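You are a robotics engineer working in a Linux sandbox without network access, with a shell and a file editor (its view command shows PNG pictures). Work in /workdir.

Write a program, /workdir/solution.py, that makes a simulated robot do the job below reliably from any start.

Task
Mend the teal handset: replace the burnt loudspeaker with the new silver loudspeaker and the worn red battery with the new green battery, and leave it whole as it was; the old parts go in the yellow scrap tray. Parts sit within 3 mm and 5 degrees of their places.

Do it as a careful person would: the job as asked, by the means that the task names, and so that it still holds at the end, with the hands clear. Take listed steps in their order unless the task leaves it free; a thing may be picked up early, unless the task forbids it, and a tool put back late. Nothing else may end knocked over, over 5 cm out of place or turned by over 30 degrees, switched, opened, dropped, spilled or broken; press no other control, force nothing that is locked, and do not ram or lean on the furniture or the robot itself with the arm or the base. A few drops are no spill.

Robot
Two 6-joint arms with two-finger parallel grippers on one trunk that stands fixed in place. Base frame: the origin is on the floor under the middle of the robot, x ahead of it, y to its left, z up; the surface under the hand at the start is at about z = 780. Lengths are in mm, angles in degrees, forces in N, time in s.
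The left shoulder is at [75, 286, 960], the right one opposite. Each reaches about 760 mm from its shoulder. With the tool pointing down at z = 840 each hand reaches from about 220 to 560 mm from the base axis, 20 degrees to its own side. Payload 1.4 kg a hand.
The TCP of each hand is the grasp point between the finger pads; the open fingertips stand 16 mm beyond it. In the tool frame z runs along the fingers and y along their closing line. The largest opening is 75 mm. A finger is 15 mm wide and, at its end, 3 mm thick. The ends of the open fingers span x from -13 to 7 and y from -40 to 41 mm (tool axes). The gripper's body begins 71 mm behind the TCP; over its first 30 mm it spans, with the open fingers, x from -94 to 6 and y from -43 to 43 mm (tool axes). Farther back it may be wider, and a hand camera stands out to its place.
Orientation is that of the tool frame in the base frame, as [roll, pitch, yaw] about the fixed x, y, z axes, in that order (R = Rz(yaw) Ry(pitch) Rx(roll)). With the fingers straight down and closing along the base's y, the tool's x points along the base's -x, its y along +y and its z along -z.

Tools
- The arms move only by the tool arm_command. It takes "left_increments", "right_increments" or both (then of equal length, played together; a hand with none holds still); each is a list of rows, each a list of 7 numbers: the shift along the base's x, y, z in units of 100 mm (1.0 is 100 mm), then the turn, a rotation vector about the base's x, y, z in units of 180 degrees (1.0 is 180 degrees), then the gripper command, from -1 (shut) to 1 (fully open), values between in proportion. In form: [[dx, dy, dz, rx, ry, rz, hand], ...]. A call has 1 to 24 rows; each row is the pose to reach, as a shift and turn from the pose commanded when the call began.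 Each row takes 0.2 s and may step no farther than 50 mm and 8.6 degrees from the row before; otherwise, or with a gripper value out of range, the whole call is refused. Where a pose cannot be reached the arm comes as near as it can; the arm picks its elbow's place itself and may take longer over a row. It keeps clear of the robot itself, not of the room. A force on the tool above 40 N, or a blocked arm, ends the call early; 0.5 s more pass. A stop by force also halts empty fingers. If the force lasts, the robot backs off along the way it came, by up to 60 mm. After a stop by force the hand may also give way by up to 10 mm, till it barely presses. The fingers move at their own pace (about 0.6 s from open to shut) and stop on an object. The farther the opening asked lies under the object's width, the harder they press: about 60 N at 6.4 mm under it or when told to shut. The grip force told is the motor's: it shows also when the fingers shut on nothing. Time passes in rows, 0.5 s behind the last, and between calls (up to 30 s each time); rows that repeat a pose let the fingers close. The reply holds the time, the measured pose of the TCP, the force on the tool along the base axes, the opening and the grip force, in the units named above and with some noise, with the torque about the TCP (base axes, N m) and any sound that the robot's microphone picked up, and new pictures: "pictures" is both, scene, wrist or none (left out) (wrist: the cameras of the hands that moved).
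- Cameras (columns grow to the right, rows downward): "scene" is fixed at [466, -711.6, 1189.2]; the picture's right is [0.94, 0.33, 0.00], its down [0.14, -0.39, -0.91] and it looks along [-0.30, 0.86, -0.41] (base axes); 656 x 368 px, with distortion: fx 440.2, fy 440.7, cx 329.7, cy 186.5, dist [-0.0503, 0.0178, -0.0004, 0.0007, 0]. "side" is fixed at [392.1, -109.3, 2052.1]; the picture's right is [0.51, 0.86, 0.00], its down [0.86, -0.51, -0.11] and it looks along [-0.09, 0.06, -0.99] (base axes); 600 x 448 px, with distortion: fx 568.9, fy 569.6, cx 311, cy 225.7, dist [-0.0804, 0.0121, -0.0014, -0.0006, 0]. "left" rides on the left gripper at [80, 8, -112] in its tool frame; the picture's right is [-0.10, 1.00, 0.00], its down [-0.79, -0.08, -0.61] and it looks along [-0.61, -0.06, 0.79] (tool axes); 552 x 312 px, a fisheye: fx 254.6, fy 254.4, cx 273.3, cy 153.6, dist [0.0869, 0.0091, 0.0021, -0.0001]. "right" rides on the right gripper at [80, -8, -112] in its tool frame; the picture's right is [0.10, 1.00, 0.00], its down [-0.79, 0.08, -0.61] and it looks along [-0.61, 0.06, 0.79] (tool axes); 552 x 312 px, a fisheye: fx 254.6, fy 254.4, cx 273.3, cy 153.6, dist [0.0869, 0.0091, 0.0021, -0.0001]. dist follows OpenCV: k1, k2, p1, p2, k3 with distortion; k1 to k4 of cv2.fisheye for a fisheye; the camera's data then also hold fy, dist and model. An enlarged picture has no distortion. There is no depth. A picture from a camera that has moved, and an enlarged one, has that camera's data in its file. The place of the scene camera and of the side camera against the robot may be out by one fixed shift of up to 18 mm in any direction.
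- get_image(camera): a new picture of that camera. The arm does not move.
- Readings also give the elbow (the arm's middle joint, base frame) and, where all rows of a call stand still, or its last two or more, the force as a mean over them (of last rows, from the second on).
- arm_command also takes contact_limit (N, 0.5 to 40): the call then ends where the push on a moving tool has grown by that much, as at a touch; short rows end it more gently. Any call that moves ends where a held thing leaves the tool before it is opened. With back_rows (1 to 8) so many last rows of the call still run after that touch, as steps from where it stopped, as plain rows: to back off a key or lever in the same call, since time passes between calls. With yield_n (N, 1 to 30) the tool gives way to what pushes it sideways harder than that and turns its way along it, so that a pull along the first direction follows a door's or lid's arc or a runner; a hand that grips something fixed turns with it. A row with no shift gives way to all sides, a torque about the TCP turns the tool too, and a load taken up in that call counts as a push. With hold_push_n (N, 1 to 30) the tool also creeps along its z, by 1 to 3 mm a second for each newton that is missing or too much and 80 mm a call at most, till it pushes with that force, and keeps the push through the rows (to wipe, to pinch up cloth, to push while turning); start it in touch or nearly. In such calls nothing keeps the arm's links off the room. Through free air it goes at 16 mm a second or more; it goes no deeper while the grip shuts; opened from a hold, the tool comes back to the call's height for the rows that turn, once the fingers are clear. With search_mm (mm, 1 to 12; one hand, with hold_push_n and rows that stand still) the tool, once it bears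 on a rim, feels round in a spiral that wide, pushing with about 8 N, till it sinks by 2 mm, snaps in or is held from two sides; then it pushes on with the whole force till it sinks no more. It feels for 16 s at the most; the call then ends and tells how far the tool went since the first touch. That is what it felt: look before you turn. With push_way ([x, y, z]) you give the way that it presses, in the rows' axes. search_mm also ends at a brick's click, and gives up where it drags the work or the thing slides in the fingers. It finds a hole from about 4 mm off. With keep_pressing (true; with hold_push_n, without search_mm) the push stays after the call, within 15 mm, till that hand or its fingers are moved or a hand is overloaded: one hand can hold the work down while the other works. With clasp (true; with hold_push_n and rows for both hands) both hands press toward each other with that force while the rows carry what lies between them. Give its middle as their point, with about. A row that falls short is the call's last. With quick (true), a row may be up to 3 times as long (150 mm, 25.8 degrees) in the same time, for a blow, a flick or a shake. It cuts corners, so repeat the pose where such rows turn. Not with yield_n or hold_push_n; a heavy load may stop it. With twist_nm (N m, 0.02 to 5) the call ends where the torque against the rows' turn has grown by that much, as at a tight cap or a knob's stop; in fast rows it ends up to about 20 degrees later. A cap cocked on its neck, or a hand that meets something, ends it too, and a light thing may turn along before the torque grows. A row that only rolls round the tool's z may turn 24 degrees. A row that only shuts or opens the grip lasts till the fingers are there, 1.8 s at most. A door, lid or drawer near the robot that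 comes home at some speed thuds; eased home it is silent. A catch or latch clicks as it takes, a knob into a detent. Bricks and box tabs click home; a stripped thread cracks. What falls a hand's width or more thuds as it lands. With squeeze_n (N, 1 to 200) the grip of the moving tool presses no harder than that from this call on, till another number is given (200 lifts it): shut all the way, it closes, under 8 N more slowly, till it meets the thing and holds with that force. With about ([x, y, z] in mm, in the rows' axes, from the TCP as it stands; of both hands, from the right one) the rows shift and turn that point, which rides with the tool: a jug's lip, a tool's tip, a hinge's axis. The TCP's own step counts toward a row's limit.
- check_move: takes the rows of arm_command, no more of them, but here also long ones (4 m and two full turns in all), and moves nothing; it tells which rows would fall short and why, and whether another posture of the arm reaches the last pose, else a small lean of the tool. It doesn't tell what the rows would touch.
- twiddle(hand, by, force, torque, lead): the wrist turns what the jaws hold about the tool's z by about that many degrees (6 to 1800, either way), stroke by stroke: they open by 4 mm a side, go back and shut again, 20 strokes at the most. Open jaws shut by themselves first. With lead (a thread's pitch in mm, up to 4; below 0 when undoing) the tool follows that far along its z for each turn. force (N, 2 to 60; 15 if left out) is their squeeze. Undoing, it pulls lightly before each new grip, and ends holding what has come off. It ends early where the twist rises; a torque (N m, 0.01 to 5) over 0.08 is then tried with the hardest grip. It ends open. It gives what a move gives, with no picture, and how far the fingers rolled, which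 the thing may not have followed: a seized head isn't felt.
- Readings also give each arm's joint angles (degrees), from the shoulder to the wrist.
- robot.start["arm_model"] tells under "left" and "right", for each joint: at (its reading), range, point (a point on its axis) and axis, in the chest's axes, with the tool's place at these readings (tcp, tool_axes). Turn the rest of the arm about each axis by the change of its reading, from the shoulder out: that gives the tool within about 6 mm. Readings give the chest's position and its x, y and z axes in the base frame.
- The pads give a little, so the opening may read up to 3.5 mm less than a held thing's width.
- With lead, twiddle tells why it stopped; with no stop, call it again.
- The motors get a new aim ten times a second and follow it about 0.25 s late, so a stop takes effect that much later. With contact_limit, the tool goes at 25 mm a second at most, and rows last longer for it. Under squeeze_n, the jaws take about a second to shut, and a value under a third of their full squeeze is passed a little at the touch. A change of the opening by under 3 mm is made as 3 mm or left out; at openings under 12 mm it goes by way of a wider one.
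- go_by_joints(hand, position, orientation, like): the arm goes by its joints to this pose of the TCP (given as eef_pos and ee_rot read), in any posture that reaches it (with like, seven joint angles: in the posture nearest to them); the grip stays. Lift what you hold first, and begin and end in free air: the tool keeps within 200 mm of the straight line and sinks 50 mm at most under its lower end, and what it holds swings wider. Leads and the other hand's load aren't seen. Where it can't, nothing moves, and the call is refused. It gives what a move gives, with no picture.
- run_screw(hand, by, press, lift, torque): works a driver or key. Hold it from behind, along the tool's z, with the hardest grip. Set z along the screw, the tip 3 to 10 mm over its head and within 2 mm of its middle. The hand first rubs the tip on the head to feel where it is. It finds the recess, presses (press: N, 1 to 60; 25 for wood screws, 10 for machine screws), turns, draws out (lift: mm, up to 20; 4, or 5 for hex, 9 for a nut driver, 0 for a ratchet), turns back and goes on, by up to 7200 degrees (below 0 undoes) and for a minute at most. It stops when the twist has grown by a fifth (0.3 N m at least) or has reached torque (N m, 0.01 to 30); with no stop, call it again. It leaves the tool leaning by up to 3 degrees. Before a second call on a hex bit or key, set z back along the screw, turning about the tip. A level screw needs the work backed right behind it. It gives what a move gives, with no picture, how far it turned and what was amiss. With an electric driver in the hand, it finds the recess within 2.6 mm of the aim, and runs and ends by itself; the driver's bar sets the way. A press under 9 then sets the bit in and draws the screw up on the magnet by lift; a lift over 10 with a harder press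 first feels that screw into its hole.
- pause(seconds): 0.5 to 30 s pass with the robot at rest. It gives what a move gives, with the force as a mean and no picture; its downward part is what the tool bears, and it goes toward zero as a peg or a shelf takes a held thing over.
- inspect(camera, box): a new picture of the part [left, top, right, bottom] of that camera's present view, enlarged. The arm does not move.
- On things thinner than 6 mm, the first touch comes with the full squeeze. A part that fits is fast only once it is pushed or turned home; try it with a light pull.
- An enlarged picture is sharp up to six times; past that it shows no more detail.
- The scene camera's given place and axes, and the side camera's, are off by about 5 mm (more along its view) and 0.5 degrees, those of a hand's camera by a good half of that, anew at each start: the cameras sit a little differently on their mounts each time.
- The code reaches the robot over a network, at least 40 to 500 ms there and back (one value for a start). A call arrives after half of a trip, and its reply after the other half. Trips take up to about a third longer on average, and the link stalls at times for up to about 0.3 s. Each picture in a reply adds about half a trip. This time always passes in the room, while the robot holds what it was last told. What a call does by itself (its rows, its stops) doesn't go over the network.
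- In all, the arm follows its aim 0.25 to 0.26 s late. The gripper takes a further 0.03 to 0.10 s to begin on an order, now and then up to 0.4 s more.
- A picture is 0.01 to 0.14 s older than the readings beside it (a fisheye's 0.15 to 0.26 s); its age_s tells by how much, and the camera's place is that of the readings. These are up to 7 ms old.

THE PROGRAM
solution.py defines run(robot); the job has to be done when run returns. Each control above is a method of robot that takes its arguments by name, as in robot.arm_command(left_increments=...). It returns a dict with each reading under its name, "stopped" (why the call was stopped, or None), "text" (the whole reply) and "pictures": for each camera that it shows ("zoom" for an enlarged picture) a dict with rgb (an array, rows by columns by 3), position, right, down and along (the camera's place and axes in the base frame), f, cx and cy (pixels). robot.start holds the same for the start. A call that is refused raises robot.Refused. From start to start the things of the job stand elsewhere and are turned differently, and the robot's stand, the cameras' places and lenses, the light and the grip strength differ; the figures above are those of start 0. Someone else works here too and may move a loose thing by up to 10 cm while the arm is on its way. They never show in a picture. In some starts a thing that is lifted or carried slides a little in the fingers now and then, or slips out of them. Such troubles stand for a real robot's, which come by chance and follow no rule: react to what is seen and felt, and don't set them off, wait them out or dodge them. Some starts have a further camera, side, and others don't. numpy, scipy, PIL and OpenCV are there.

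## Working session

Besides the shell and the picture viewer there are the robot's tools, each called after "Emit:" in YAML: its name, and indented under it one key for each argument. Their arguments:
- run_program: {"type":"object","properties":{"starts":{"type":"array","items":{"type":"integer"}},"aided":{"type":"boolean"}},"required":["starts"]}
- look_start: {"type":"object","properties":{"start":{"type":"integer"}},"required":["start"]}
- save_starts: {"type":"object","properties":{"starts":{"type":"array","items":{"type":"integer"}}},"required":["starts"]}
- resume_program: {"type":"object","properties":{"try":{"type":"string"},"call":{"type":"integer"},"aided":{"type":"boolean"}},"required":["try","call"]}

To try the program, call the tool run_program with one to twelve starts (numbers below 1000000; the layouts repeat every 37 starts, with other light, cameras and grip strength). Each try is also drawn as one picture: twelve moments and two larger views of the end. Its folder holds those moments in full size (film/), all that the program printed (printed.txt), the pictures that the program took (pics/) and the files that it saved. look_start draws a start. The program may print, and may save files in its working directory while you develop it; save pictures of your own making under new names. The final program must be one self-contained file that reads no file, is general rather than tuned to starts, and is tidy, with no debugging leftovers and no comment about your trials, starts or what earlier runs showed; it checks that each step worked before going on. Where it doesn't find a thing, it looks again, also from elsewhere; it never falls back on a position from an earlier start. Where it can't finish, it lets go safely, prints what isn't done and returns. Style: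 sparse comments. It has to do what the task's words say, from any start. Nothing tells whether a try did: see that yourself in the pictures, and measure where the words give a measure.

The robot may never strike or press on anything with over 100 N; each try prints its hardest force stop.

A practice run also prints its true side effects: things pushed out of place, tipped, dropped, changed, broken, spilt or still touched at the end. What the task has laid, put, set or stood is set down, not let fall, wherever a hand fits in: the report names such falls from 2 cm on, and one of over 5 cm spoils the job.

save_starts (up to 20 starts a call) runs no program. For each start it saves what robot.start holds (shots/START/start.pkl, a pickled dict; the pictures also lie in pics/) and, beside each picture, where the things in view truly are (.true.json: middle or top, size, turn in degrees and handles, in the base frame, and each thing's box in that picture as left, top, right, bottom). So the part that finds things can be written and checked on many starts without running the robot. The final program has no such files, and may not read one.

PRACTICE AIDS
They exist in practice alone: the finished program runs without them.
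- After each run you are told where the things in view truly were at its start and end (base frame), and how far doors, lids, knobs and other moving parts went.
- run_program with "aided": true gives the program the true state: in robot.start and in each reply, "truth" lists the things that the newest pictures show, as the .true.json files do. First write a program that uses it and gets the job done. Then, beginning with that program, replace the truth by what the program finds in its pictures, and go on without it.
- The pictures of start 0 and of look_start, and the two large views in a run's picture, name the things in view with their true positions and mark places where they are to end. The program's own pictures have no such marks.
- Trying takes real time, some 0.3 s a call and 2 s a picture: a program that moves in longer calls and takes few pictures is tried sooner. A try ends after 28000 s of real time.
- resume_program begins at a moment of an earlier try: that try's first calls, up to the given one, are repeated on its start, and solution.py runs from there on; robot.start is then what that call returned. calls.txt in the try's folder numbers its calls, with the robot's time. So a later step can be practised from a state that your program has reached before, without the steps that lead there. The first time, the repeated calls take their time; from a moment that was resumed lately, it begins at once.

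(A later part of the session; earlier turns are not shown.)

View /tmp/a.png

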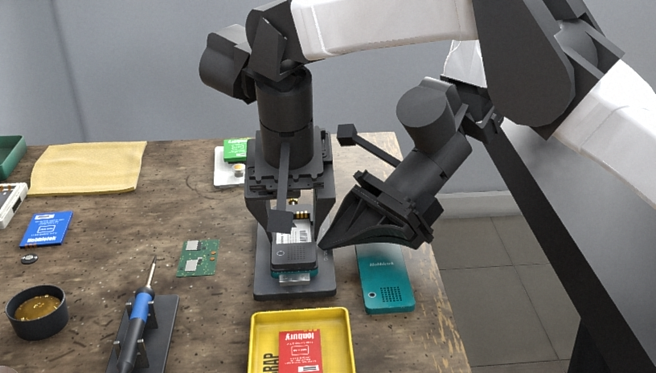

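```bash
cd /workdir && ls && cat b.sh && wc -l src/*.py && ls runs | tail -12
```

```text
__pycache__
b.sh
camtool.py
dev
mont.py
ov.py
pics
pre.sh
runs
shots
solution.py
src
src_old1
src_old2
src_old3
start0
x.sh
#!/bin/bash
# ./b.sh ['python statements']  : development build
cd /workdir; cat src/*.py dev/debug.py > solution.py; echo "$1" >> solution.py; python3 -m py_compile solution.py
  299 src/a_core.py
  107 src/b_models.py
  290 src/c_hand.py
  604 src/d_job.py
 1300 total
054_start79
055_start48
056_start79
056_start82
056_start85
056_start86
056_start87
056_start88
056_start89
056_start90
057_start89
059_start89
```

```bash
cd /workdir && cat src/c_hand.py
```

```text
# ---------------------------------------------------------------- hands

CARRY = 43
STILL = np.zeros(6)


class Hand:
    """One arm. Its `pose` is that of the middle between the fingers' flat ends."""

    def __init__(self, robot, side):
        self.robot, self.side = robot, side
        self.sign = 1 if side == 'left' else -1
        self.offset, self.bend, self.tip = np.eye(4), np.eye(4), shift(z=16)
        self.grip, self.settled, self.resting, self.helping = 1.0, True, False, False
        self.load, self.held, self.stuck, self.pushed = None, None, False, STILL
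        self.seen_low, self.snapped = 0.0, False
        self.read(robot.start)
        self.aim, self.samples = self.tool, 1
        arm = robot.start['arm_model'][side]
        used = [j for j, (low, high) in enumerate(arm['range']) if high > low]
        self.axes, self.points, self.home_angles, self.limits = (
            np.array(arm[key], float)[used] for key in ('axis', 'point', 'at', 'range'))
        self.home = pose(np.transpose(arm['tool_axes']), arm['tcp'])
        self.chest = np.array(robot.start['chest position'])
        self.eye = View(robot.start['pictures'][side])
        self.mount = inv(self.tool) @ self.eye.camera

    def read(self, reply):
        axes = Rotation.from_euler('xyz', reply[self.side + '_ee_rot'], degrees=True).as_matrix()
        self.tool = pose(axes, reply[self.side + '_eef_pos'])
        self.force = np.array(reply[self.side + '_wrist_force'])
        self.opening = reply[self.side + '_opening']
        self.snapped |= 'snap' in reply['text']
        return reply

    @property
    def frame(self):
        """The tool's pose with the known errors of the readings taken out."""
        return self.offset @ self.tool @ self.bend

    @property
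    def pose(self):
        return self.frame @ self.tip

    def reading_for(self, goal):
        return inv(self.offset) @ goal @ inv(self.bend @ self.tip)

    def straighten(self, seen, yaw):
        """Learn the wrist's error from a level thing, and return where that thing then is."""
        wrist = self.frame @ shift(z=-150)
        swing = moved(wrist, np.r_[0, 0, 0, rotvec(turn(z=yaw) @ inv(seen))]) @ inv(wrist)
        self.bend = self.bend @ inv(self.frame) @ swing @ self.frame
        return swing @ seen

    def play(self, rows, **options):
        """Rows of shift (mm) and turn (degrees) from the pose commanded now."""
        sent = [[float(v) for v in (*np.divide(row[:3], 100), *np.divide(row[3:], 180), self.grip)] for row in rows]
        reply = self.read(self.robot.arm_command(**{self.side + '_increments': sent}, **options))
        self.resting = False
        if reply['stopped'] or 'out of reach' in reply['text']:
            self.aim, self.samples = self.tool, 0
        else:
            self.aim = moved(self.aim, rows[-1])
        self.settled = False
        self.check_load()
        return reply

    def check_load(self):
        part = self.load
        if part:
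            part.pose = self.pose @ inv(self.held)
            if self.opening < part.width - 4:
                part.pose = part.pose if self.stuck else part.lying(part.pose)
                self.load, self.stuck = None, False
                raise Trouble(f'the {part.name} slipped out of the fingers')

    def settle(self):
        """Wait till the arm has come to rest."""
        for _ in range(0 if self.settled else 5):
            before = self.tool
            self.read(self.robot.pause(seconds=0.5))
            if norm(difference(before, self.tool) * (1, 1, 1, 3, 3, 3)) < 0.8:
                break
        self.settled = True
        self.check_load()

    def move(self, goal, step=35.0):
        """Go through free air. The joints stick and slip, so the commanded pose is averaged over moves."""
        way = difference(self.aim, self.reading_for(goal))
        count = int(np.clip(np.ceil(max(norm(way[:3]) / step, norm(way[3:]) / 7.5)), 1, 24))
        if self.play([way * (k + 1) / count for k in range(count)])['stopped']:
            raise Trouble(f'the {self.side} hand was stopped on its way')
        self.settle()
        lag = difference(self.aim, self.tool)
        self.samples = 1 if norm(lag[:3]) > 5 else min(self.samples + 1, 3)
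        self.aim = moved(self.aim, lag / self.samples)

    def nudge(self, way, rows=2, **options):
        """Shift the commanded pose, also against what the hand touches."""
        way = np.r_[way, STILL][:6]
        return self.play([way * min(1, (k + 1) / rows) for k in range(rows + 1)], **options)

    def clear_height(self):
        if self.load:
            return TABLE + CARRY + self.held[2, 3] - self.load.bottom
        return TABLE + 70

    def rise(self):
        lack = self.clear_height() - self.pose[2, 3]
        if lack > 4:
            self.move(shift(z=lack) @ self.pose, step=10 if self.load else 25)

    def travel(self, goal):
        """Go over the things on the table to the goal, or to the clear height above it."""
        self.rise()
        goal = shift(z=max(0, self.clear_height() - goal[2, 3])) @ goal
        for _ in range(2):
            if norm(difference(self.pose, goal)) > 4:
                self.move(goal, step=20 if self.load else 35)

    def rest(self):
        if not self.resting:
            self.travel(shift(260, 480 * self.sign, TABLE + 170) @ self.grasp(0, 0, 0, 30))
            self.resting = True

    def open(self, width):
        self.grip = float(np.clip(width / 37.5 - 1, -1, 1))
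        self.play([STILL] * 2)

    def close_on(self, part):
        """Grip a part; where the fingers catch on its wider seat, try a little higher."""
        for _ in range(5):
            self.grip, self.seen_low = -1.0, 0.0
            self.play([STILL] * 3, squeeze_n=part.squeeze)
            excess = self.opening - part.width
            if abs(excess) < 1.3:
                return
            self.open(part.spread)
            if excess < 0:
                break
            self.creep_up(0.7)
        raise Trouble(f'the grip on the {part.name} was not right')

    def creep_up(self, rise):
        top = self.pose[2, 3] + rise
        for _ in range(8):
            if self.pose[2, 3] < top:
                self.nudge((0, 0, 1))

    def deepen(self, part):
        """Slide the grip down a part's sides till the fingertips stand on something."""
        self.open(part.width + 3.5)
        self.push(np.array([0, 0, -1.5]), 5, 9)
        self.close_on(part)

    def touch_down(self):
        """Sink till what the hand holds stands on something."""
        for _ in range(5):
            before = self.pose[2, 3]
            if self.nudge((0, 0, -24), 12, contact_limit=10)['stopped'] and before - self.pose[2, 3] < 2:
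                return
            if self.pose[2, 3] < TABLE - 20:
                break
        raise Trouble('nothing to set the part down on')

    def release(self):
        part, self.load, self.stuck = self.load, None, False
        self.open(part.spread)
        self.rise()

    def strain(self, way):
        """Nudge against something, keeping count of how far."""
        reply = self.nudge(way)
        self.pushed = STILL if reply['stopped'] else self.pushed + np.r_[way, STILL][:6]
        return reply

    def push(self, way, force, depth):
        """Press on step by step, up to a force or a snap, and tell whether it snapped."""
        self.snapped = False
        while norm(self.pushed) < depth and not self.snapped:
            reply = self.strain(way)
            if reply['stopped'] or 'out of reach' in reply['text'] or self.force[2] > force:
                break
        return self.snapped

    def bear_down(self, ahead, force):
        """Press down with leaning fingers, so that they do not skid and the soft wrist does not sag."""
        start = self.tool
        for _ in range(15):
            thrust, enough = -self.force @ ahead, self.force[2] > force
            if enough and thrust < 6:
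                break
            back = 3.3 + 0.4 * np.clip(thrust - 1, -4, 10)
            self.strain(np.r_[-back * ahead - (0, 0, 0 if enough else 5), difference(self.tool, start)[3:].clip(-2, 2)])

    def pull(self, force):
        """Pull upwards step by step, up to a force, and tell whether the load came free."""
        start = self.pose[2, 3]
        while self.stuck and self.pushed[2] < 40 and self.pose[2, 3] < start + 9:
            reply = self.strain((0, 0, 2.5))
            if 'pop' in reply['text'] or (self.pose[2, 3] > start + 5 and abs(self.force[2]) < 5):
                self.stuck, self.pushed = False, STILL
            elif reply['stopped'] or -self.force[2] > force:
                break
        self.ease()
        return not self.stuck

    def ease(self):
        """Take back the push or pull."""
        back, self.pushed = -self.pushed * (0.85, 0.85, 1, 1, 1, 1), STILL
        if back.any():
            self.nudge(back, int(norm(back) / 6) + 1)
            self.aim, self.samples = self.tool, 0

    def view(self, picture):
        view = View(picture)
        view.camera = self.frame @ inv(self.tool) @ view.camera
        self.hide_in(view)
        return view

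    def hide_in(self, view):
        view.hidden += [apply(inv(view.camera) @ self.pose, solid) for solid in finger_solids(self.opening)]

    def look_around(self):
        return self.view(self.robot.get_image(camera=self.side)['pictures'][self.side])

    def look(self, points, margin=14):
        """An enlarged picture of these points."""
        self.settle()
        u = self.eye.pixels(apply(inv(self.frame @ self.mount), points))
        margin = np.maximum(margin, 36 - np.ptp(u, axis=0) / 2)
        low = np.clip(u.min(0) - margin, 0, self.eye.size - 40)
        high = np.clip(u.max(0) + margin, low + 40, self.eye.size)
        return self.view(self.robot.inspect(camera=self.side, box=[float(v) for v in (*low, *high)])['pictures']['zoom'])

    def raised(self, part, T, rise):
        """A part's pose, slid along the camera's line of sight till it is so much higher."""
        ray = (self.frame @ self.mount)[:3, 3] - apply(T, part.middle)
        return shift(*(ray * rise / ray[2])) @ T

    def find_tips(self):
        """Measure where the fingertips are for the camera, against a plain teal spot."""
        self.open(24)
        view = self.look(apply(self.pose, [(x, y, 0) for x in (-22, 18) for y in (-25, 25)]), 0)
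        view.hidden = []
        found = max((fit(view, pad_edges(self.opening), self.pose @ shift(x=x), (60, 40, 30, 20, 10, 6, 3), stiff=100)
                     for x in (-9, -3, 3)), key=merit)
        tip = inv(self.frame) @ found.pose
        if found.share < 0.75 or norm(tip[:3, 3] - (0, 0, 16)) > 15:
            raise Trouble(f'the {self.side} fingertips were not made out')
        self.tip = shift(*tip[:3, 3])

    def grasp(self, y, z, lean, yaw=0):
        """Pose of the fingers across a part, with their lowest corner at z. They lean away from the camera."""
        above = shift(0, y, z + 5.3 * np.sin(np.radians(lean))) @ turn(z=self.sign * (yaw - 90)) @ DOWN
        return above @ shift(x=-min(0.12 * lean, 2.4)) @ turn(y=-lean)

    def angles(self, tool):
        """The joint angles at which the tool reads this pose, or None."""
        goal, q = shift(*-self.chest) @ tool, np.array([30.0, 45, 70, 60, 90, -45])
        for _ in range(25):
            T, lines = np.eye(4), []
            for axis, point, angle in zip(self.axes, self.points, q - self.home_angles):
                lines.append((T[:3, :3] @ axis, apply(T, point)))
                spin = cv2.Rodrigues(axis * np.radians(angle))[0]
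                T = T @ pose(spin, point - spin @ point)
            T = T @ self.home
            miss = difference(T, goal) * (1, 1, 1, 3, 3, 3)
            if norm(miss) < 0.5:
                return q
            axes, points = np.array(lines).transpose(1, 0, 2)
            J = np.c_[np.radians(np.cross(axes, T[:3, 3] - points)), 3 * axes].T
            q = q + np.linalg.solve(J.T @ J + 0.05 * np.eye(len(q)), J.T @ miss).clip(-15, 15)
        return None

    def reaches(self, goal, spare=0):
        """Whether the arm takes this pose with its elbow bent and its joints, as read and in truth, off their stops."""
        for tool, slack in ((goal @ inv(self.tip), 8 + spare), (self.reading_for(goal), 4)):
            q = self.angles(tool)
            if q is None or q[2] < 38 or (q < self.limits[:, 0] + slack).any() or (q > self.limits[:, 1] - slack).any():
                return False
        return True

    def lean_for(self, places, y, z, yaw=0, most=40, spare=0):
        """The least lean with which a part can be gripped at all these places, and lifted."""
        for lean in range(0, most + 1, 2):
            if all(self.reaches(shift(z=h) @ place @ self.grasp(y, z, lean, yaw), spare) for h in (30, 0) for place in places):
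                return lean
        return None
```

```bash
cd /workdir && sed -n 1,320p src/d_job.py
```

```text
# ---------------------------------------------------------------- things

class Thing:
    """Something to be found, and the pose at which it was last seen."""

    def __init__(self, name, edges, solid, mark, disc=False):
        self.name, self.edges, self.solid, self.mark, self.disc = name, edges, solid, mark, disc
        self.bottom, self.top, self.middle = solid[:, 2].min(), solid[:, 2].max(), (solid.min(0) + solid.max(0)) / 2
        self.grip = (0, 25)
        self.pose = None

    def lying(self, T):
        """The pose flat on the table below this one."""
        x, y, _ = apply(T, self.middle)
        return shift(x, y, TABLE - self.bottom) @ turn(z=yaw_of(T)) @ shift(*-self.middle[:2])

    def turned(self, T, *angles):
        """The pose turned about the middle of its mark."""
        return T @ shift(*self.mark.middle) @ turn(*angles) @ shift(*np.negative(self.mark.middle))

    def away(self, start, end):
        """Shift of its middle and turn from one pose to another, in the axes of the first."""
        return np.r_[apply(inv(start) @ end, self.middle) - self.middle, rotvec(inv(start) @ end)]


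class Part(Thing):
    """Something to be gripped. `width` is the opening read in the grip, `entry` the height above its seat at
    which it starts to go in. The right hand fits a long part by `right_y`, to keep the handset's end in view."""

    def __init__(self, name, edges, solid, mark, grip, width, spread, squeeze, entry, lean,
                 press=None, right_y=None, disc=False):
        super().__init__(name, edges, solid, mark, disc)
        self.grip, self.width, self.spread, self.squeeze = grip, width, spread, squeeze
        self.entry, self.lean, self.press = entry, lean, press
        self.right_y = grip[0] if right_y is None else right_y
        self.snapped = False

    def veer(self):
        """Have a disc taken another way round next time."""
        if self.disc:
            self.pose = self.turned(self.pose, 0, 0, 70 if yaw_of(self.pose) < 20 else -110)

    def entered(self, miss):
        return norm(miss[:2]) < 1.6 and miss[2] < self.entry - 0.4 and norm(miss[3:]) < (5 if self.disc else 3)


def battery(colour):
    return Part(f'{colour} battery', battery_edges(colour), BATTERY_SOLID, Mark(colour, 42, 61, (0, -9, 29)),
                grip=(-9, 26.2), width=41, spread=52, squeeze=60, entry=8, lean=20)


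SOCKET_RIM = 2.25
POST = 8


def speaker(name, edges, colour, height):
    return Part(f'{name} loudspeaker', edges, SPEAKER_SOLID, Mark(colour, 12.3, 12.3, (0, 42, 23)), disc=True,
                grip=(42, height), width=18.7, spread=33, squeeze=30, entry=SOCKET_RIM - 0.5, lean=10)


# ---------------------------------------------------------------- the job

Plan = namedtuple('Plan', 'lean yaw y hand goal')
TRIES = 8
YAWS = (-6, -3, 0, 3, 6)
CLEAR = 0.72
# Heights above a grip at which the fingers are lined up, and the miss allowed sideways and in height.
STAGES = [(30, 6, 15), (11, 3, 4), (0, 2.5, 0.65)]
FREE_SPOTS = ((-105, 200), (-105, 60), (-105, -50), (-5, 335), (-105, 340))


class Job:
    def __init__(self, robot):
        self.robot = robot
        self.hands = [Hand(robot, 'left'), Hand(robot, 'right')]
        self.cover = Part('cover', COVER, COVER_SOLID, Mark('teal', 55, 127, (0, 0, 33)),
                          grip=(12, 26.8), width=54, spread=66, squeeze=60, entry=7, lean=30, press=33, right_y=-12)
        self.frame = Part('inner frame', FRAME + WELL, FRAME_SOLID, Mark('light', 41, 60, (0, -9, 23)),
                          grip=(12, 27.3), width=48.6, spread=64, squeeze=60, entry=2, lean=30, press=23, right_y=-31)
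        self.red, self.green = battery('red'), battery('green')
        self.burnt, self.silver = speaker('burnt', BURNT, 'red', 20.5), speaker('silver', SILVER, 'gold', 18.5)
        self.parts = [self.cover, self.frame, self.red, self.green, self.burnt, self.silver]
        self.tray = Thing('scrap tray', TRAY, TRAY_SOLID, Mark('gold', 100, 130, (0, 0, 18)))
        self.tray.grip = (15, 25)
        self.handset = Thing('handset', CLOSED, HOLDER_SOLID, self.cover.mark)
        self.inside = [self.burnt, self.frame, self.red, self.cover]
        self.block, self.aside = None, 0.0

    def other(self, hand):
        return self.hands[hand is self.hands[0]]

    def loose(self):
        return [part for part in self.parts if part not in self.inside and part.pose is not None]

    def on_handset(self, part, place):
        return norm(part.away(self.handset.pose, place)[:2]) < 25

    def set_inside(self, parts):
        """Note what the handset holds, from the bottom up, and so what it looks like."""
        self.inside, handset = parts, self.handset
        if self.cover in parts:
            handset.edges, handset.mark = CLOSED, self.cover.mark
        elif self.frame in parts:
            handset.edges = FRAMED + (WELL if parts[-1] is self.frame else parts[-1].edges)
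            handset.mark = parts[-1].mark
        else:
            handset.edges, handset.mark = BARE + (parts[-1].edges if parts else []), Mark('teal', 54, 126, (0, 0, 21))

    # ------------------------------------------------------------ seeing

    def see(self, hand, thing, guess):
        """The pose of a thing that is near the guess, or None."""
        view = hand.look(apply(guess, thing.solid))
        self.other(hand).hide_in(view)
        if thing not in self.parts:
            for part in self.loose():
                if part is not self.other(hand).load and (abs(apply(inv(guess) @ part.pose, part.middle)[:2]) < (60, 100)).all():
                    view.hidden.append(apply(inv(view.camera) @ part.pose, part.solid))
        if thing is self.handset:
            found, enough = self.match_handset(view, guess), 0.63
        else:
            found, enough = self.match_thing(view, thing, guess, thing in self.parts and thing is not hand.load), CLEAR
        height = apply(found.pose, thing.solid)[:, 2].min() - TABLE
        if found.share > enough and found.count > 25 and -20 < height < (CARRY + 25 if thing is hand.load else 38):
            return found.pose
        return None

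    def match_handset(self, view, guess):
        """The best fit of the handset, which can slide sideways between the holder's jaws."""
        found = match(view, off_centre(self.handset.edges, self.aside), guess, YAWS)
        if 0.4 < found.share < 0.9:
            fits = {x: fit(view, off_centre(self.handset.edges, x), found.pose @ shift(x=(self.aside - x) / 2), (16, 8, 3, 2))
                    for x in np.arange(-5, 5.1, 0.5)}
            best = max(fits, key=lambda x: merit(fits[x]))
            if abs(best - self.aside) > 0.7 and fits[best].share > max(0.8, found.share + 0.07):
                self.aside, found = best, fits[best]
        return found

    def match_thing(self, view, thing, guess, lying):
        """The best fit of a thing; a lying part may lean or lie the other way round."""
        yaws, tilt, enough = ((0,), 32, CLEAR) if thing.disc else (YAWS, 19, 0.85)
        found = match(view, thing.edges, guess, yaws)
        for angles in ((0, 0, 180), (0, tilt, 0), (0, -tilt, 0), (tilt, 0, 0), (-tilt, 0, 0)):
            if lying and found.share < enough:
                found = max(found, match(view, thing.edges, thing.turned(guess, *angles), yaws), key=merit)
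        if thing.disc and found.share < CLEAR:
            found = match(view, UPTURNED if thing is self.burnt else GLARING, guess, yaws)
        return found

    def hints(self, views, thing, near, reach):
        """Poses that the colours in the pictures suggest for a thing, turned as little as may be."""
        marks = [thing.mark] + [thing.mark._replace(width=20, length=20)] * (thing is self.burnt)
        centre = apply(near, thing.mark.middle)
        found = [patch for view, mark in product(views, marks) for patch in patches(view, mark, centre, reach)[:3]]
        for _, T in sorted(found, key=lambda patch: patch[0]):
            angle = 0 if thing.disc else (yaw_of(T) - yaw_of(near) + 90) % 180 - 90
            yield shift(*T[:3, 3]) @ turn(z=yaw_of(near) + angle) @ shift(*np.negative(thing.mark.middle))

    def spot(self, hand, thing, near):
        """Look for a thing from where the hand is, and note its pose."""
        seen = self.see(hand, thing, near)
        if seen is None:
            hints = self.hints([hand.look_around()], thing, levelled(near), 170)
            seen = next((T for T in (self.see(hand, thing, hint) for hint in hints) if T is not None), None)
        if seen is not None:
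            thing.pose = seen
        return seen is not None

    def places(self, thing):
        """Where to look for a thing, the likeliest place first."""
        pictures = self.robot.start['pictures']
        if thing.pose is None:
            centre = shift(430, 0) if self.handset.pose is None else self.handset.pose
            near, reach = thing.lying(centre @ shift(*-thing.middle)), 300
            yield from self.hints([View(picture) for picture in pictures.values()], thing, near, reach)
        else:
            near, reach = levelled(thing.pose), 160
            yield thing.pose
        views = [View(self.robot.get_image(camera=name)['pictures'][name]) for name in ('side', 'scene') if name in pictures]
        yield from self.hints(views, thing, near, reach)
        for angle in np.radians((90, 270, 180, 0, 135, 225, 45, 315)):
            yield shift(0.65 * reach * np.cos(angle), 0.65 * reach * np.sin(angle)) @ near

    def go_over(self, hand, thing, place):
        """Bring an empty hand to where its camera has a good view of a place, if it reaches that far."""
        above = shift(*apply(place, (0, thing.grip[0], 0))[:2], TABLE + 55) @ turn(z=np.clip(yaw_of(place), -35, 35))
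        for yaw, most in ((0, 24), (45, 40)):
            lean = hand.lean_for([above], 0, 0, yaw, most, spare=3)
            if lean is not None:
                self.other(hand).rest()
                hand.grip = 1.0
                hand.travel(above @ hand.grasp(0, 0, lean, yaw) @ shift(z=-30))
                return True
        return False

    def handiest(self, thing, place):
        """The hands, the one that works most upright at a place first."""
        leans = {hand: hand.lean_for([place], *thing.grip) for hand in self.hands}
        return sorted(self.hands, key=lambda hand: (90 if leans[hand] is None else leans[hand]) + 5 * hand.resting)

    def find(self, thing, hands=None):
        """Find a thing with the first of the hands that gets there, and return that hand."""
        tried = []
        for place in self.places(thing):
            at = apply(place, thing.middle)
            if all(norm(at - other) > 40 for other in tried):
                tried.append(at)
                hand = next((hand for hand in hands or self.handiest(thing, place) if self.go_over(hand, thing, place)), None)
                if hand and self.spot(hand, thing, place):
                    return hand
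        raise Trouble(f'the {thing.name} was not found')

    def follow(self, hand, thing):
        """Measure a thing again that should be where it was."""
        hand.settle()
        seen = self.see(hand, thing, thing.pose)
        if seen is None or norm(thing.away(thing.pose, seen)) > 18:
            raise Trouble(f'the {thing.name} is not where it was')
        if thing is hand.load:
            seen = hand.raised(thing, seen, hand.seen_low)
            hand.held = inv(seen) @ hand.pose
        thing.pose = seen

    def misfit(self, hand, part):
        """How far a part is from its seat in the handset."""
        self.follow(hand, part)
        self.follow(hand, self.handset)
        miss = part.away(self.handset.pose, part.pose)
        if part.disc and part is not hand.load:  # a small disc's bearing is seen well, its distance is not
            miss = part.away(self.handset.pose, hand.raised(part, part.pose, -miss[2]))
        return miss

    # ------------------------------------------------------------ getting ready

    def calibrate(self, hand):
        """Learn a hand's errors from the closed handset, which lies level."""
        known = self.handset.pose
        self.find(self.handset, [hand])
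        self.go_over(hand, self.handset, self.handset.pose)
        self.follow(hand, self.handset)
        seen = self.handset.pose
        agrees = known is not None and norm(self.handset.away(seen, known)) < 35
        seen = hand.straighten(seen, yaw_of(known if agrees else seen))
        true = self.handset.pose = self.handset.lying(known if agrees else seen)
        hand.offset = shift(*difference(seen, true)[:3]) @ hand.offset
        for yaw, most in ((0, 24), (45, 44)):
            lean = hand.lean_for([true], -22 + 20 * hand.sign, 45, yaw, most)
            if lean is not None:
                self.show_tips(hand, hand.grasp(0, 0, lean, yaw)[:3, :3])
                self.handset.pose = true
                return hand.find_tips()
        raise Trouble(f'the {hand.side} hand does not reach the handset')

    def show_tips(self, hand, axes):
        """Hold the fingertips where the camera sees them against a plain part of the cover."""
        ray = axes @ (-0.55, 0, 0.83)
        place = pose(axes, (0, -22, 33) + ray * 22 / ray[2]) @ shift(x=5)
        hand.move(self.handset.pose @ shift(z=10) @ place)
        if not self.spot(hand, self.handset, self.handset.pose):
            raise Trouble('the handset is not where it was')
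        hand.move(self.handset.pose @ place)

    def find_spares(self):
        self.find(self.green)
        self.block = apply(self.green.pose, BLOCK_SOLID)
        self.silver.pose = self.green.pose @ shift(y=6.8)

    # ------------------------------------------------------------ taking and laying

    def free_spots(self, part):
        """Poses for a part on the table, clear of the other things."""
        others = [thing for thing in self.loose() + [self.tray, self.handset] if thing is not part]
        taken = [self.block] + [apply(thing.pose, thing.solid) for thing in others]
        spots = [part.lying(shift(x, y) @ self.handset.pose @ shift(*-part.middle)) for x, y in FREE_SPOTS]
        return [spot for spot in spots if not any(overlap(apply(spot, part.solid), solid) for solid in taken)]

    def plan(self, part, start, goals):
        """How a part is moved most upright to one of the goals, or None."""
        plans = []
        for goal, hand, yaw in product(goals, self.hands, (0, 30) if part.disc else (0,)):
            y = part.right_y if hand.sign < 0 and self.on_handset(part, goal) else part.grip[0]
            lean = hand.lean_for([start, goal], y, part.grip[1], yaw)
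            if lean is not None:
                plans.append(Plan(lean, yaw, y, hand, goal))
        return min(plans, key=lambda plan: max(plan.lean, part.lean - 16) + plan.yaw / 10, default=None)

    def fetch(self, part, goals):
        """Take a part with a hand that can bring it to one of the goals, by way of the table if that is better."""
        start = self.handset.pose if part in self.inside else part.pose
        plan = self.plan(part, start, goals)
        if plan is None or plan.lean > part.lean:
            relays = [(self.plan(part, start, [spot]), self.plan(part, spot, goals)) for spot in self.free_spots(part)]
            first, second = min(filter(all, relays), key=lambda legs: legs[0].lean + legs[1].lean, default=(None, None))
            if first and (plan is None or (first if part in self.inside else second).lean < plan.lean - 6):
                self.take(part, first)
                self.lay(first.hand, first.goal)
                plan = second
        if plan is None:
            self.find(self.handset if part in self.inside else part)
            if part not in self.inside:
                part.veer()
            raise Trouble(f'the {part.name} is out of reach')
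        self.take(part, plan)
        return plan.hand, plan.goal

    def take(self, part, plan):
        hand, thing = plan.hand, self.handset if part in self.inside else part
        expected = thing.pose
        if self.find(thing, [hand, self.other(hand)]) is not hand or norm(thing.away(expected, thing.pose)[:2]) > 30:
            raise Trouble(f'the {thing.name} has been moved')
        hand.grip = part.spread / 37.5 - 1
        grasp = hand.grasp(plan.y, part.grip[1], plan.lean, plan.yaw)
        if part is self.silver and self.on_handset(part, plan.goal):
            self.pinch(hand, part, grasp)
        else:
            self.reach(hand, thing, part, grasp, STAGES)
            hand.close_on(part)
        if part is self.burnt:
            hand.deepen(part)
```

```bash
cd /workdir && sed -n 320,620p src/d_job.py
```

```text
            hand.deepen(part)
        part.pose, hand.held, hand.load = thing.pose, inv(thing.pose) @ hand.pose, part
        hand.ease()
        self.set_inside([other for other in self.inside if other is not part])
        if part.press and self.on_handset(part, part.pose):
            self.pull_off(hand)
        hand.rise()
        self.follow(hand, part)

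    def reach(self, hand, thing, part, grasp, stages):
        """Bring the fingers down round a part, looking again at each height.

        If they meet something on the way, anywhere below the part's top will do."""
        stages = list(stages)
        for k in range(14):
            height, aside, below = stages[0]
            hand.move(thing.pose @ shift(z=height) @ grasp, step=4 + height)
            self.follow(hand, thing)
            tips = (inv(thing.pose) @ hand.pose)[:3, 3]
            miss = tips - grasp[:3, 3] - (0, 0, height)
            stands = hand.force[2] > 5 and tips[2] < part.top - 0.7
            if norm(miss[:2]) < aside and (abs(miss[2]) < below + 0.07 * k or stands):
                stages.pop(0)
                if not stages:
                    return
            elif height < 30 and (norm(miss[:2]) > 7 or hand.force[2] > 13):
                break
        self.blocked(thing, part)

    def sound(self, hand, part, grasp):
        """Feel for the ground beside a loudspeaker, and tell how far its underside is above the grasp.

        The ground is level with the underside, or lower where the loudspeaker lies on its post."""
        self.reach(hand, part, part, grasp, STAGES[:2] + [(5, 1.5, 3)])
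        hand.push(np.array([0, 0, -2.5]), 9, 28)
        touched = hand.force[2] > 9
        self.follow(hand, part)
        ground = (inv(part.pose) @ hand.pose - grasp)[2, 3]
        hand.ease()
        underside = ground + POST * (ground < -4)
        if not touched or not -4 < underside < 3:
            self.blocked(part, part)
        return underside

    def pinch(self, hand, part, grasp):
        """Grip a loudspeaker just as deep as the socket's rim will allow."""
        grasp = shift(z=self.sound(hand, part, grasp) + SOCKET_RIM) @ grasp
        for _ in range(4):
            self.reach(hand, part, part, grasp, [(0, 1.5, 0.65)])
            hand.close_on(part)
            if abs((inv(part.pose) @ hand.pose - grasp)[2, 3]) < 1:
                return
            hand.open(part.spread)
        raise Trouble(f'the grip on the {part.name} was not right')

    def blocked(self, thing, part):
        if thing is part:
            part.veer()
        raise Trouble(f'the fingers did not get round the {part.name}')

    def hold_down(self, hand, force):
        """Press the holder onto the table with shut fingers, coming in low under the other arm."""
        at = self.handset.pose[:3, 3]
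        room = np.clip(min((norm((at - hand.chest - hand.points[0])[:2]) - 395) / 90, (at[0] - 345) / 70), 0, 1)
        bearing = turn(z=-hand.sign * (18 + 22 * room))
        press = shift(-36.5, -10 * hand.sign, 12) @ bearing @ turn(y=-42 - 13 * room) @ hand.grasp(0, 0, 0)
        hand.grip, hand.helping = -1.0, True
        hand.travel(self.handset.pose @ press @ shift(z=-75))
        seen = self.see(hand, Thing('holder', FROM_THE_SIDE, HOLDER_SOLID, None), self.handset.pose)
        if seen is None:
            raise Trouble('the holder was not made out')
        hand.move(seen @ shift(z=14) @ press @ shift(z=-10))
        hand.move(seen @ shift(z=4) @ press, step=6)
        if norm((inv(seen) @ hand.pose - press)[:2, 3]) < 6:
            hand.push(np.array([0, 0, -8.0]), force, 8)
            hand.bear_down((seen @ bearing)[:3, 0], force)
        if hand.force[2] < force / 2:
            raise Trouble('the holder could not be held down')

    def pull_off(self, hand):
        """Pull a part off its catches; the other hand helps where the holder's weight is not enough."""
        hand.stuck = True
        if not hand.pull(11):
            helper = self.other(hand)
            self.hold_down(helper, 16)
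            if not hand.pull(36):
                raise Trouble(f'the {hand.load.name} did not come off')
            self.stand_back(helper)

    def stand_back(self, helper):
        helper.ease()
        helper.helping = False
        helper.move(shift(z=8) @ helper.pose @ shift(z=-70), step=20)
        helper.rest()

    def lay(self, hand, place):
        hand.travel(place @ hand.held)
        hand.move(shift(z=10) @ place @ hand.held, step=10)
        hand.touch_down()
        hand.release()

    def carry_over(self, hand, thing, place):
        """Carry the load over a place on a thing, and measure both."""
        for _ in range(3):
            expected = thing.pose
            hand.travel(expected @ place @ hand.held)
            self.follow(hand, hand.load)
            if not self.spot(hand, thing, expected):
                break
            if norm(thing.away(expected, thing.pose)[:2]) < 15:
                return
        raise Trouble(f'the {thing.name} is not where it was')

    def let_go(self):
        """Get both hands free and clear of the work, with what they held set down."""
        for hand in self.hands:
            if hand.helping:
                self.stand_back(hand)
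        for hand in self.hands:
            hand.ease()
            if hand.stuck:
                hand.release()
            elif hand.load:
                part = hand.load
                spots = [spot for spot in self.free_spots(part) if hand.reaches(spot @ hand.held)] or [part.lying(part.pose)]
                self.lay(hand, min(spots, key=lambda spot: norm(part.away(part.pose, spot)[:2])))
            hand.rise()

    # ------------------------------------------------------------ steps

    def park(self, part):
        self.lay(*self.fetch(part, self.free_spots(part)))

    def in_tray(self, part):
        self.find(part, [self.find(self.tray)])
        x, y, z = apply(inv(self.tray.pose) @ part.pose, part.middle)
        return abs(x) < 40 and abs(y) < 55 and z < 18

    def discard(self, part, y):
        if part not in self.inside and self.in_tray(part):
            return
        place = shift(0, y, 4 - part.bottom) @ shift(*-part.middle[:2])
        hand, _ = self.fetch(part, [self.tray.pose @ place])
        self.carry_over(hand, self.tray, place)
        self.lay(hand, self.tray.pose @ place)
        if not self.in_tray(part):
            raise Trouble(f'the {part.name} is not in the tray')

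    def install(self, part):
        if norm(part.away(self.handset.pose, part.pose)[:2]) > 8 or not part.entered(self.misfit(self.find(part), part)):
            hand, _ = self.fetch(part, [self.handset.pose])
            self.carry_over(hand, self.handset, np.eye(4))
            hand.snapped = False
            self.insert(hand, part)
            hand.release()
            part.pose, part.snapped = self.handset.pose, hand.snapped
        self.seat(part)
        self.set_inside(self.inside + [part])

    def gauge(self, hand, part):
        """Stand a loudspeaker on the rim of its socket, to learn how far its height is misjudged."""
        for height in (11, 6):
            hand.move(self.handset.pose @ shift(x=-4.5, z=height) @ hand.held, step=4)
            miss = self.misfit(hand, part)
        hand.nudge((0, 0, SOCKET_RIM - 5 - miss[2]), 5)
        miss = self.misfit(hand, part)
        if 2.5 < norm(miss[:2]) < 9 and abs(miss[2] - SOCKET_RIM) < 3:
            hand.seen_low += SOCKET_RIM - miss[2]
        hand.nudge((0, 0, 10), 4)
        self.misfit(hand, part)

    def feel_in(self, hand, part):
        """Whether a lowered part goes into its seat, if need be with a little stirring."""
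        for radius in (0, 3.5):
            if radius:
                hand.play(spiral(radius))
            miss = self.misfit(hand, part)
            # Fingertips that stand on the socket's rim may keep a centred loudspeaker from sinking.
            if part.entered(miss) or (part.disc and norm(miss[:2]) < 0.7 and miss[2] < SOCKET_RIM + 0.6):
                return True
        return False

    def insert(self, hand, part):
        """Line the part up over its seat, feel it in and take it down."""
        hover = part.entry + 3
        for _ in range(3):
            if part.disc:
                self.gauge(hand, part)
            for height in (hover + 6, hover, hover, hover, hover):
                hand.move(self.handset.pose @ shift(z=height) @ hand.held, step=4)
                miss = self.misfit(hand, part)
                if height == hover and (abs(miss[:2]) < 0.7).all():
                    break
            hand.nudge(self.handset.pose[:3, :3] @ (0, 0, part.entry - 4.5 - miss[2]), 5)
            if self.feel_in(hand, part):
                hand.nudge((0, 0, -max(0, part.entry - 2)), 4)
                return
            hand.nudge((0, 0, 10), 4)
        raise Trouble(f'the {part.name} did not go in')

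    def seat(self, part):
        """Check that a part lies in its seat, and press it home if it snaps in."""
        hand = self.find(part)
        if not part.entered(self.misfit(hand, part)):
            raise Trouble(f'the {part.name} does not lie in its seat')
        for y in (0, 0, 20, -30) if part.press else ():
            lean = hand.lean_for([self.handset.pose], y, part.press)
            if lean is None:
                continue
            hand.grip = -1.0
            for height in (15, 2):
                hand.move(self.handset.pose @ hand.grasp(y, part.press + 1 + height, lean), step=height + 5)
            part.snapped |= hand.push(self.handset.pose[:3, :3] @ (0, 0, -3), 25 if part.snapped else 45, 60)
            hand.ease()
            hand.rise()
            if part.snapped:
                break
        if part.press:
            self.find(part, [hand])
        miss = self.misfit(hand, part)
        if norm(miss[:2]) > 2 or miss[2] > (1.5 if not part.press else 0.8 if part.snapped else 0.5):
            part.snapped = False
            raise Trouble(f'the {part.name} is not home')

    def stand_clear(self):
        for hand in self.hands:
            hand.rest()

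    def persist(self, step, *arguments):
        """Do a step, starting it afresh from what is seen whenever it goes wrong, and tell whether it worked."""
        for _ in range(TRIES):
            try:
                self.let_go()
                step(*arguments)
                return True
            except (Trouble, self.robot.Refused) as trouble:
                print(f'Trouble: {trouble}.')
        return False

    def steps(self):
        """The steps in their order; the last two check that the old parts still lie in the tray."""
        left, right = self.hands
        return [
            ('look at the handset with the right hand', self.calibrate, right),
            ('find the spare parts', self.find_spares),
            ('look at the handset with the left hand', self.calibrate, left),
            ('find the scrap tray', self.find, self.tray),
            ('take the cover off', self.park, self.cover),
            ('scrap the red battery', self.discard, self.red, -18),
            ('take the inner frame off', self.park, self.frame),
            ('scrap the burnt loudspeaker', self.discard, self.burnt, 33),
            ('fit the silver loudspeaker', self.install, self.silver),
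            ('fit the inner frame', self.install, self.frame),
            ('fit the green battery', self.install, self.green),
            ('fit the cover', self.install, self.cover),
            ('scrap the red battery', self.discard, self.red, -18),
            ('scrap the burnt loudspeaker', self.discard, self.burnt, 33),
        ]


def overlap(a, b, gap=6):
    return (a.min(0) < b.max(0) + gap)[:2].all() and (b.min(0) < a.max(0) + gap)[:2].all()


def spiral(radius, count=22, turns=2.5):
    """Rows that wind outwards and come back to the middle."""
    share = np.arange(1, count + 1) / count
    reach = radius * np.minimum(1, np.minimum(2 * share, 8 * (1 - share)))
    angle = 2 * np.pi * turns * share
    return [np.r_[r * np.cos(a), r * np.sin(a), 0, 0, 0, 0] for r, a in zip(reach, angle)] + [STILL] * 2


def run(robot):
    job = Job(robot)
    done = {name: False for name, *_ in job.steps()}
    for name, step, *arguments in job.steps():
        done[name] = job.persist(step, *arguments)
        only_scrap_astray = step == job.discard and arguments[0] not in job.inside
        if not done[name] and not only_scrap_astray:
            break
    done['take the hands clear'] = job.persist(job.stand_clear)
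    if all(done.values()):
        print('The handset is mended and the old parts are in the scrap tray.')
    else:
        print('Not done: ' + '; '.join(name for name in done if not done[name]) + '.')
```

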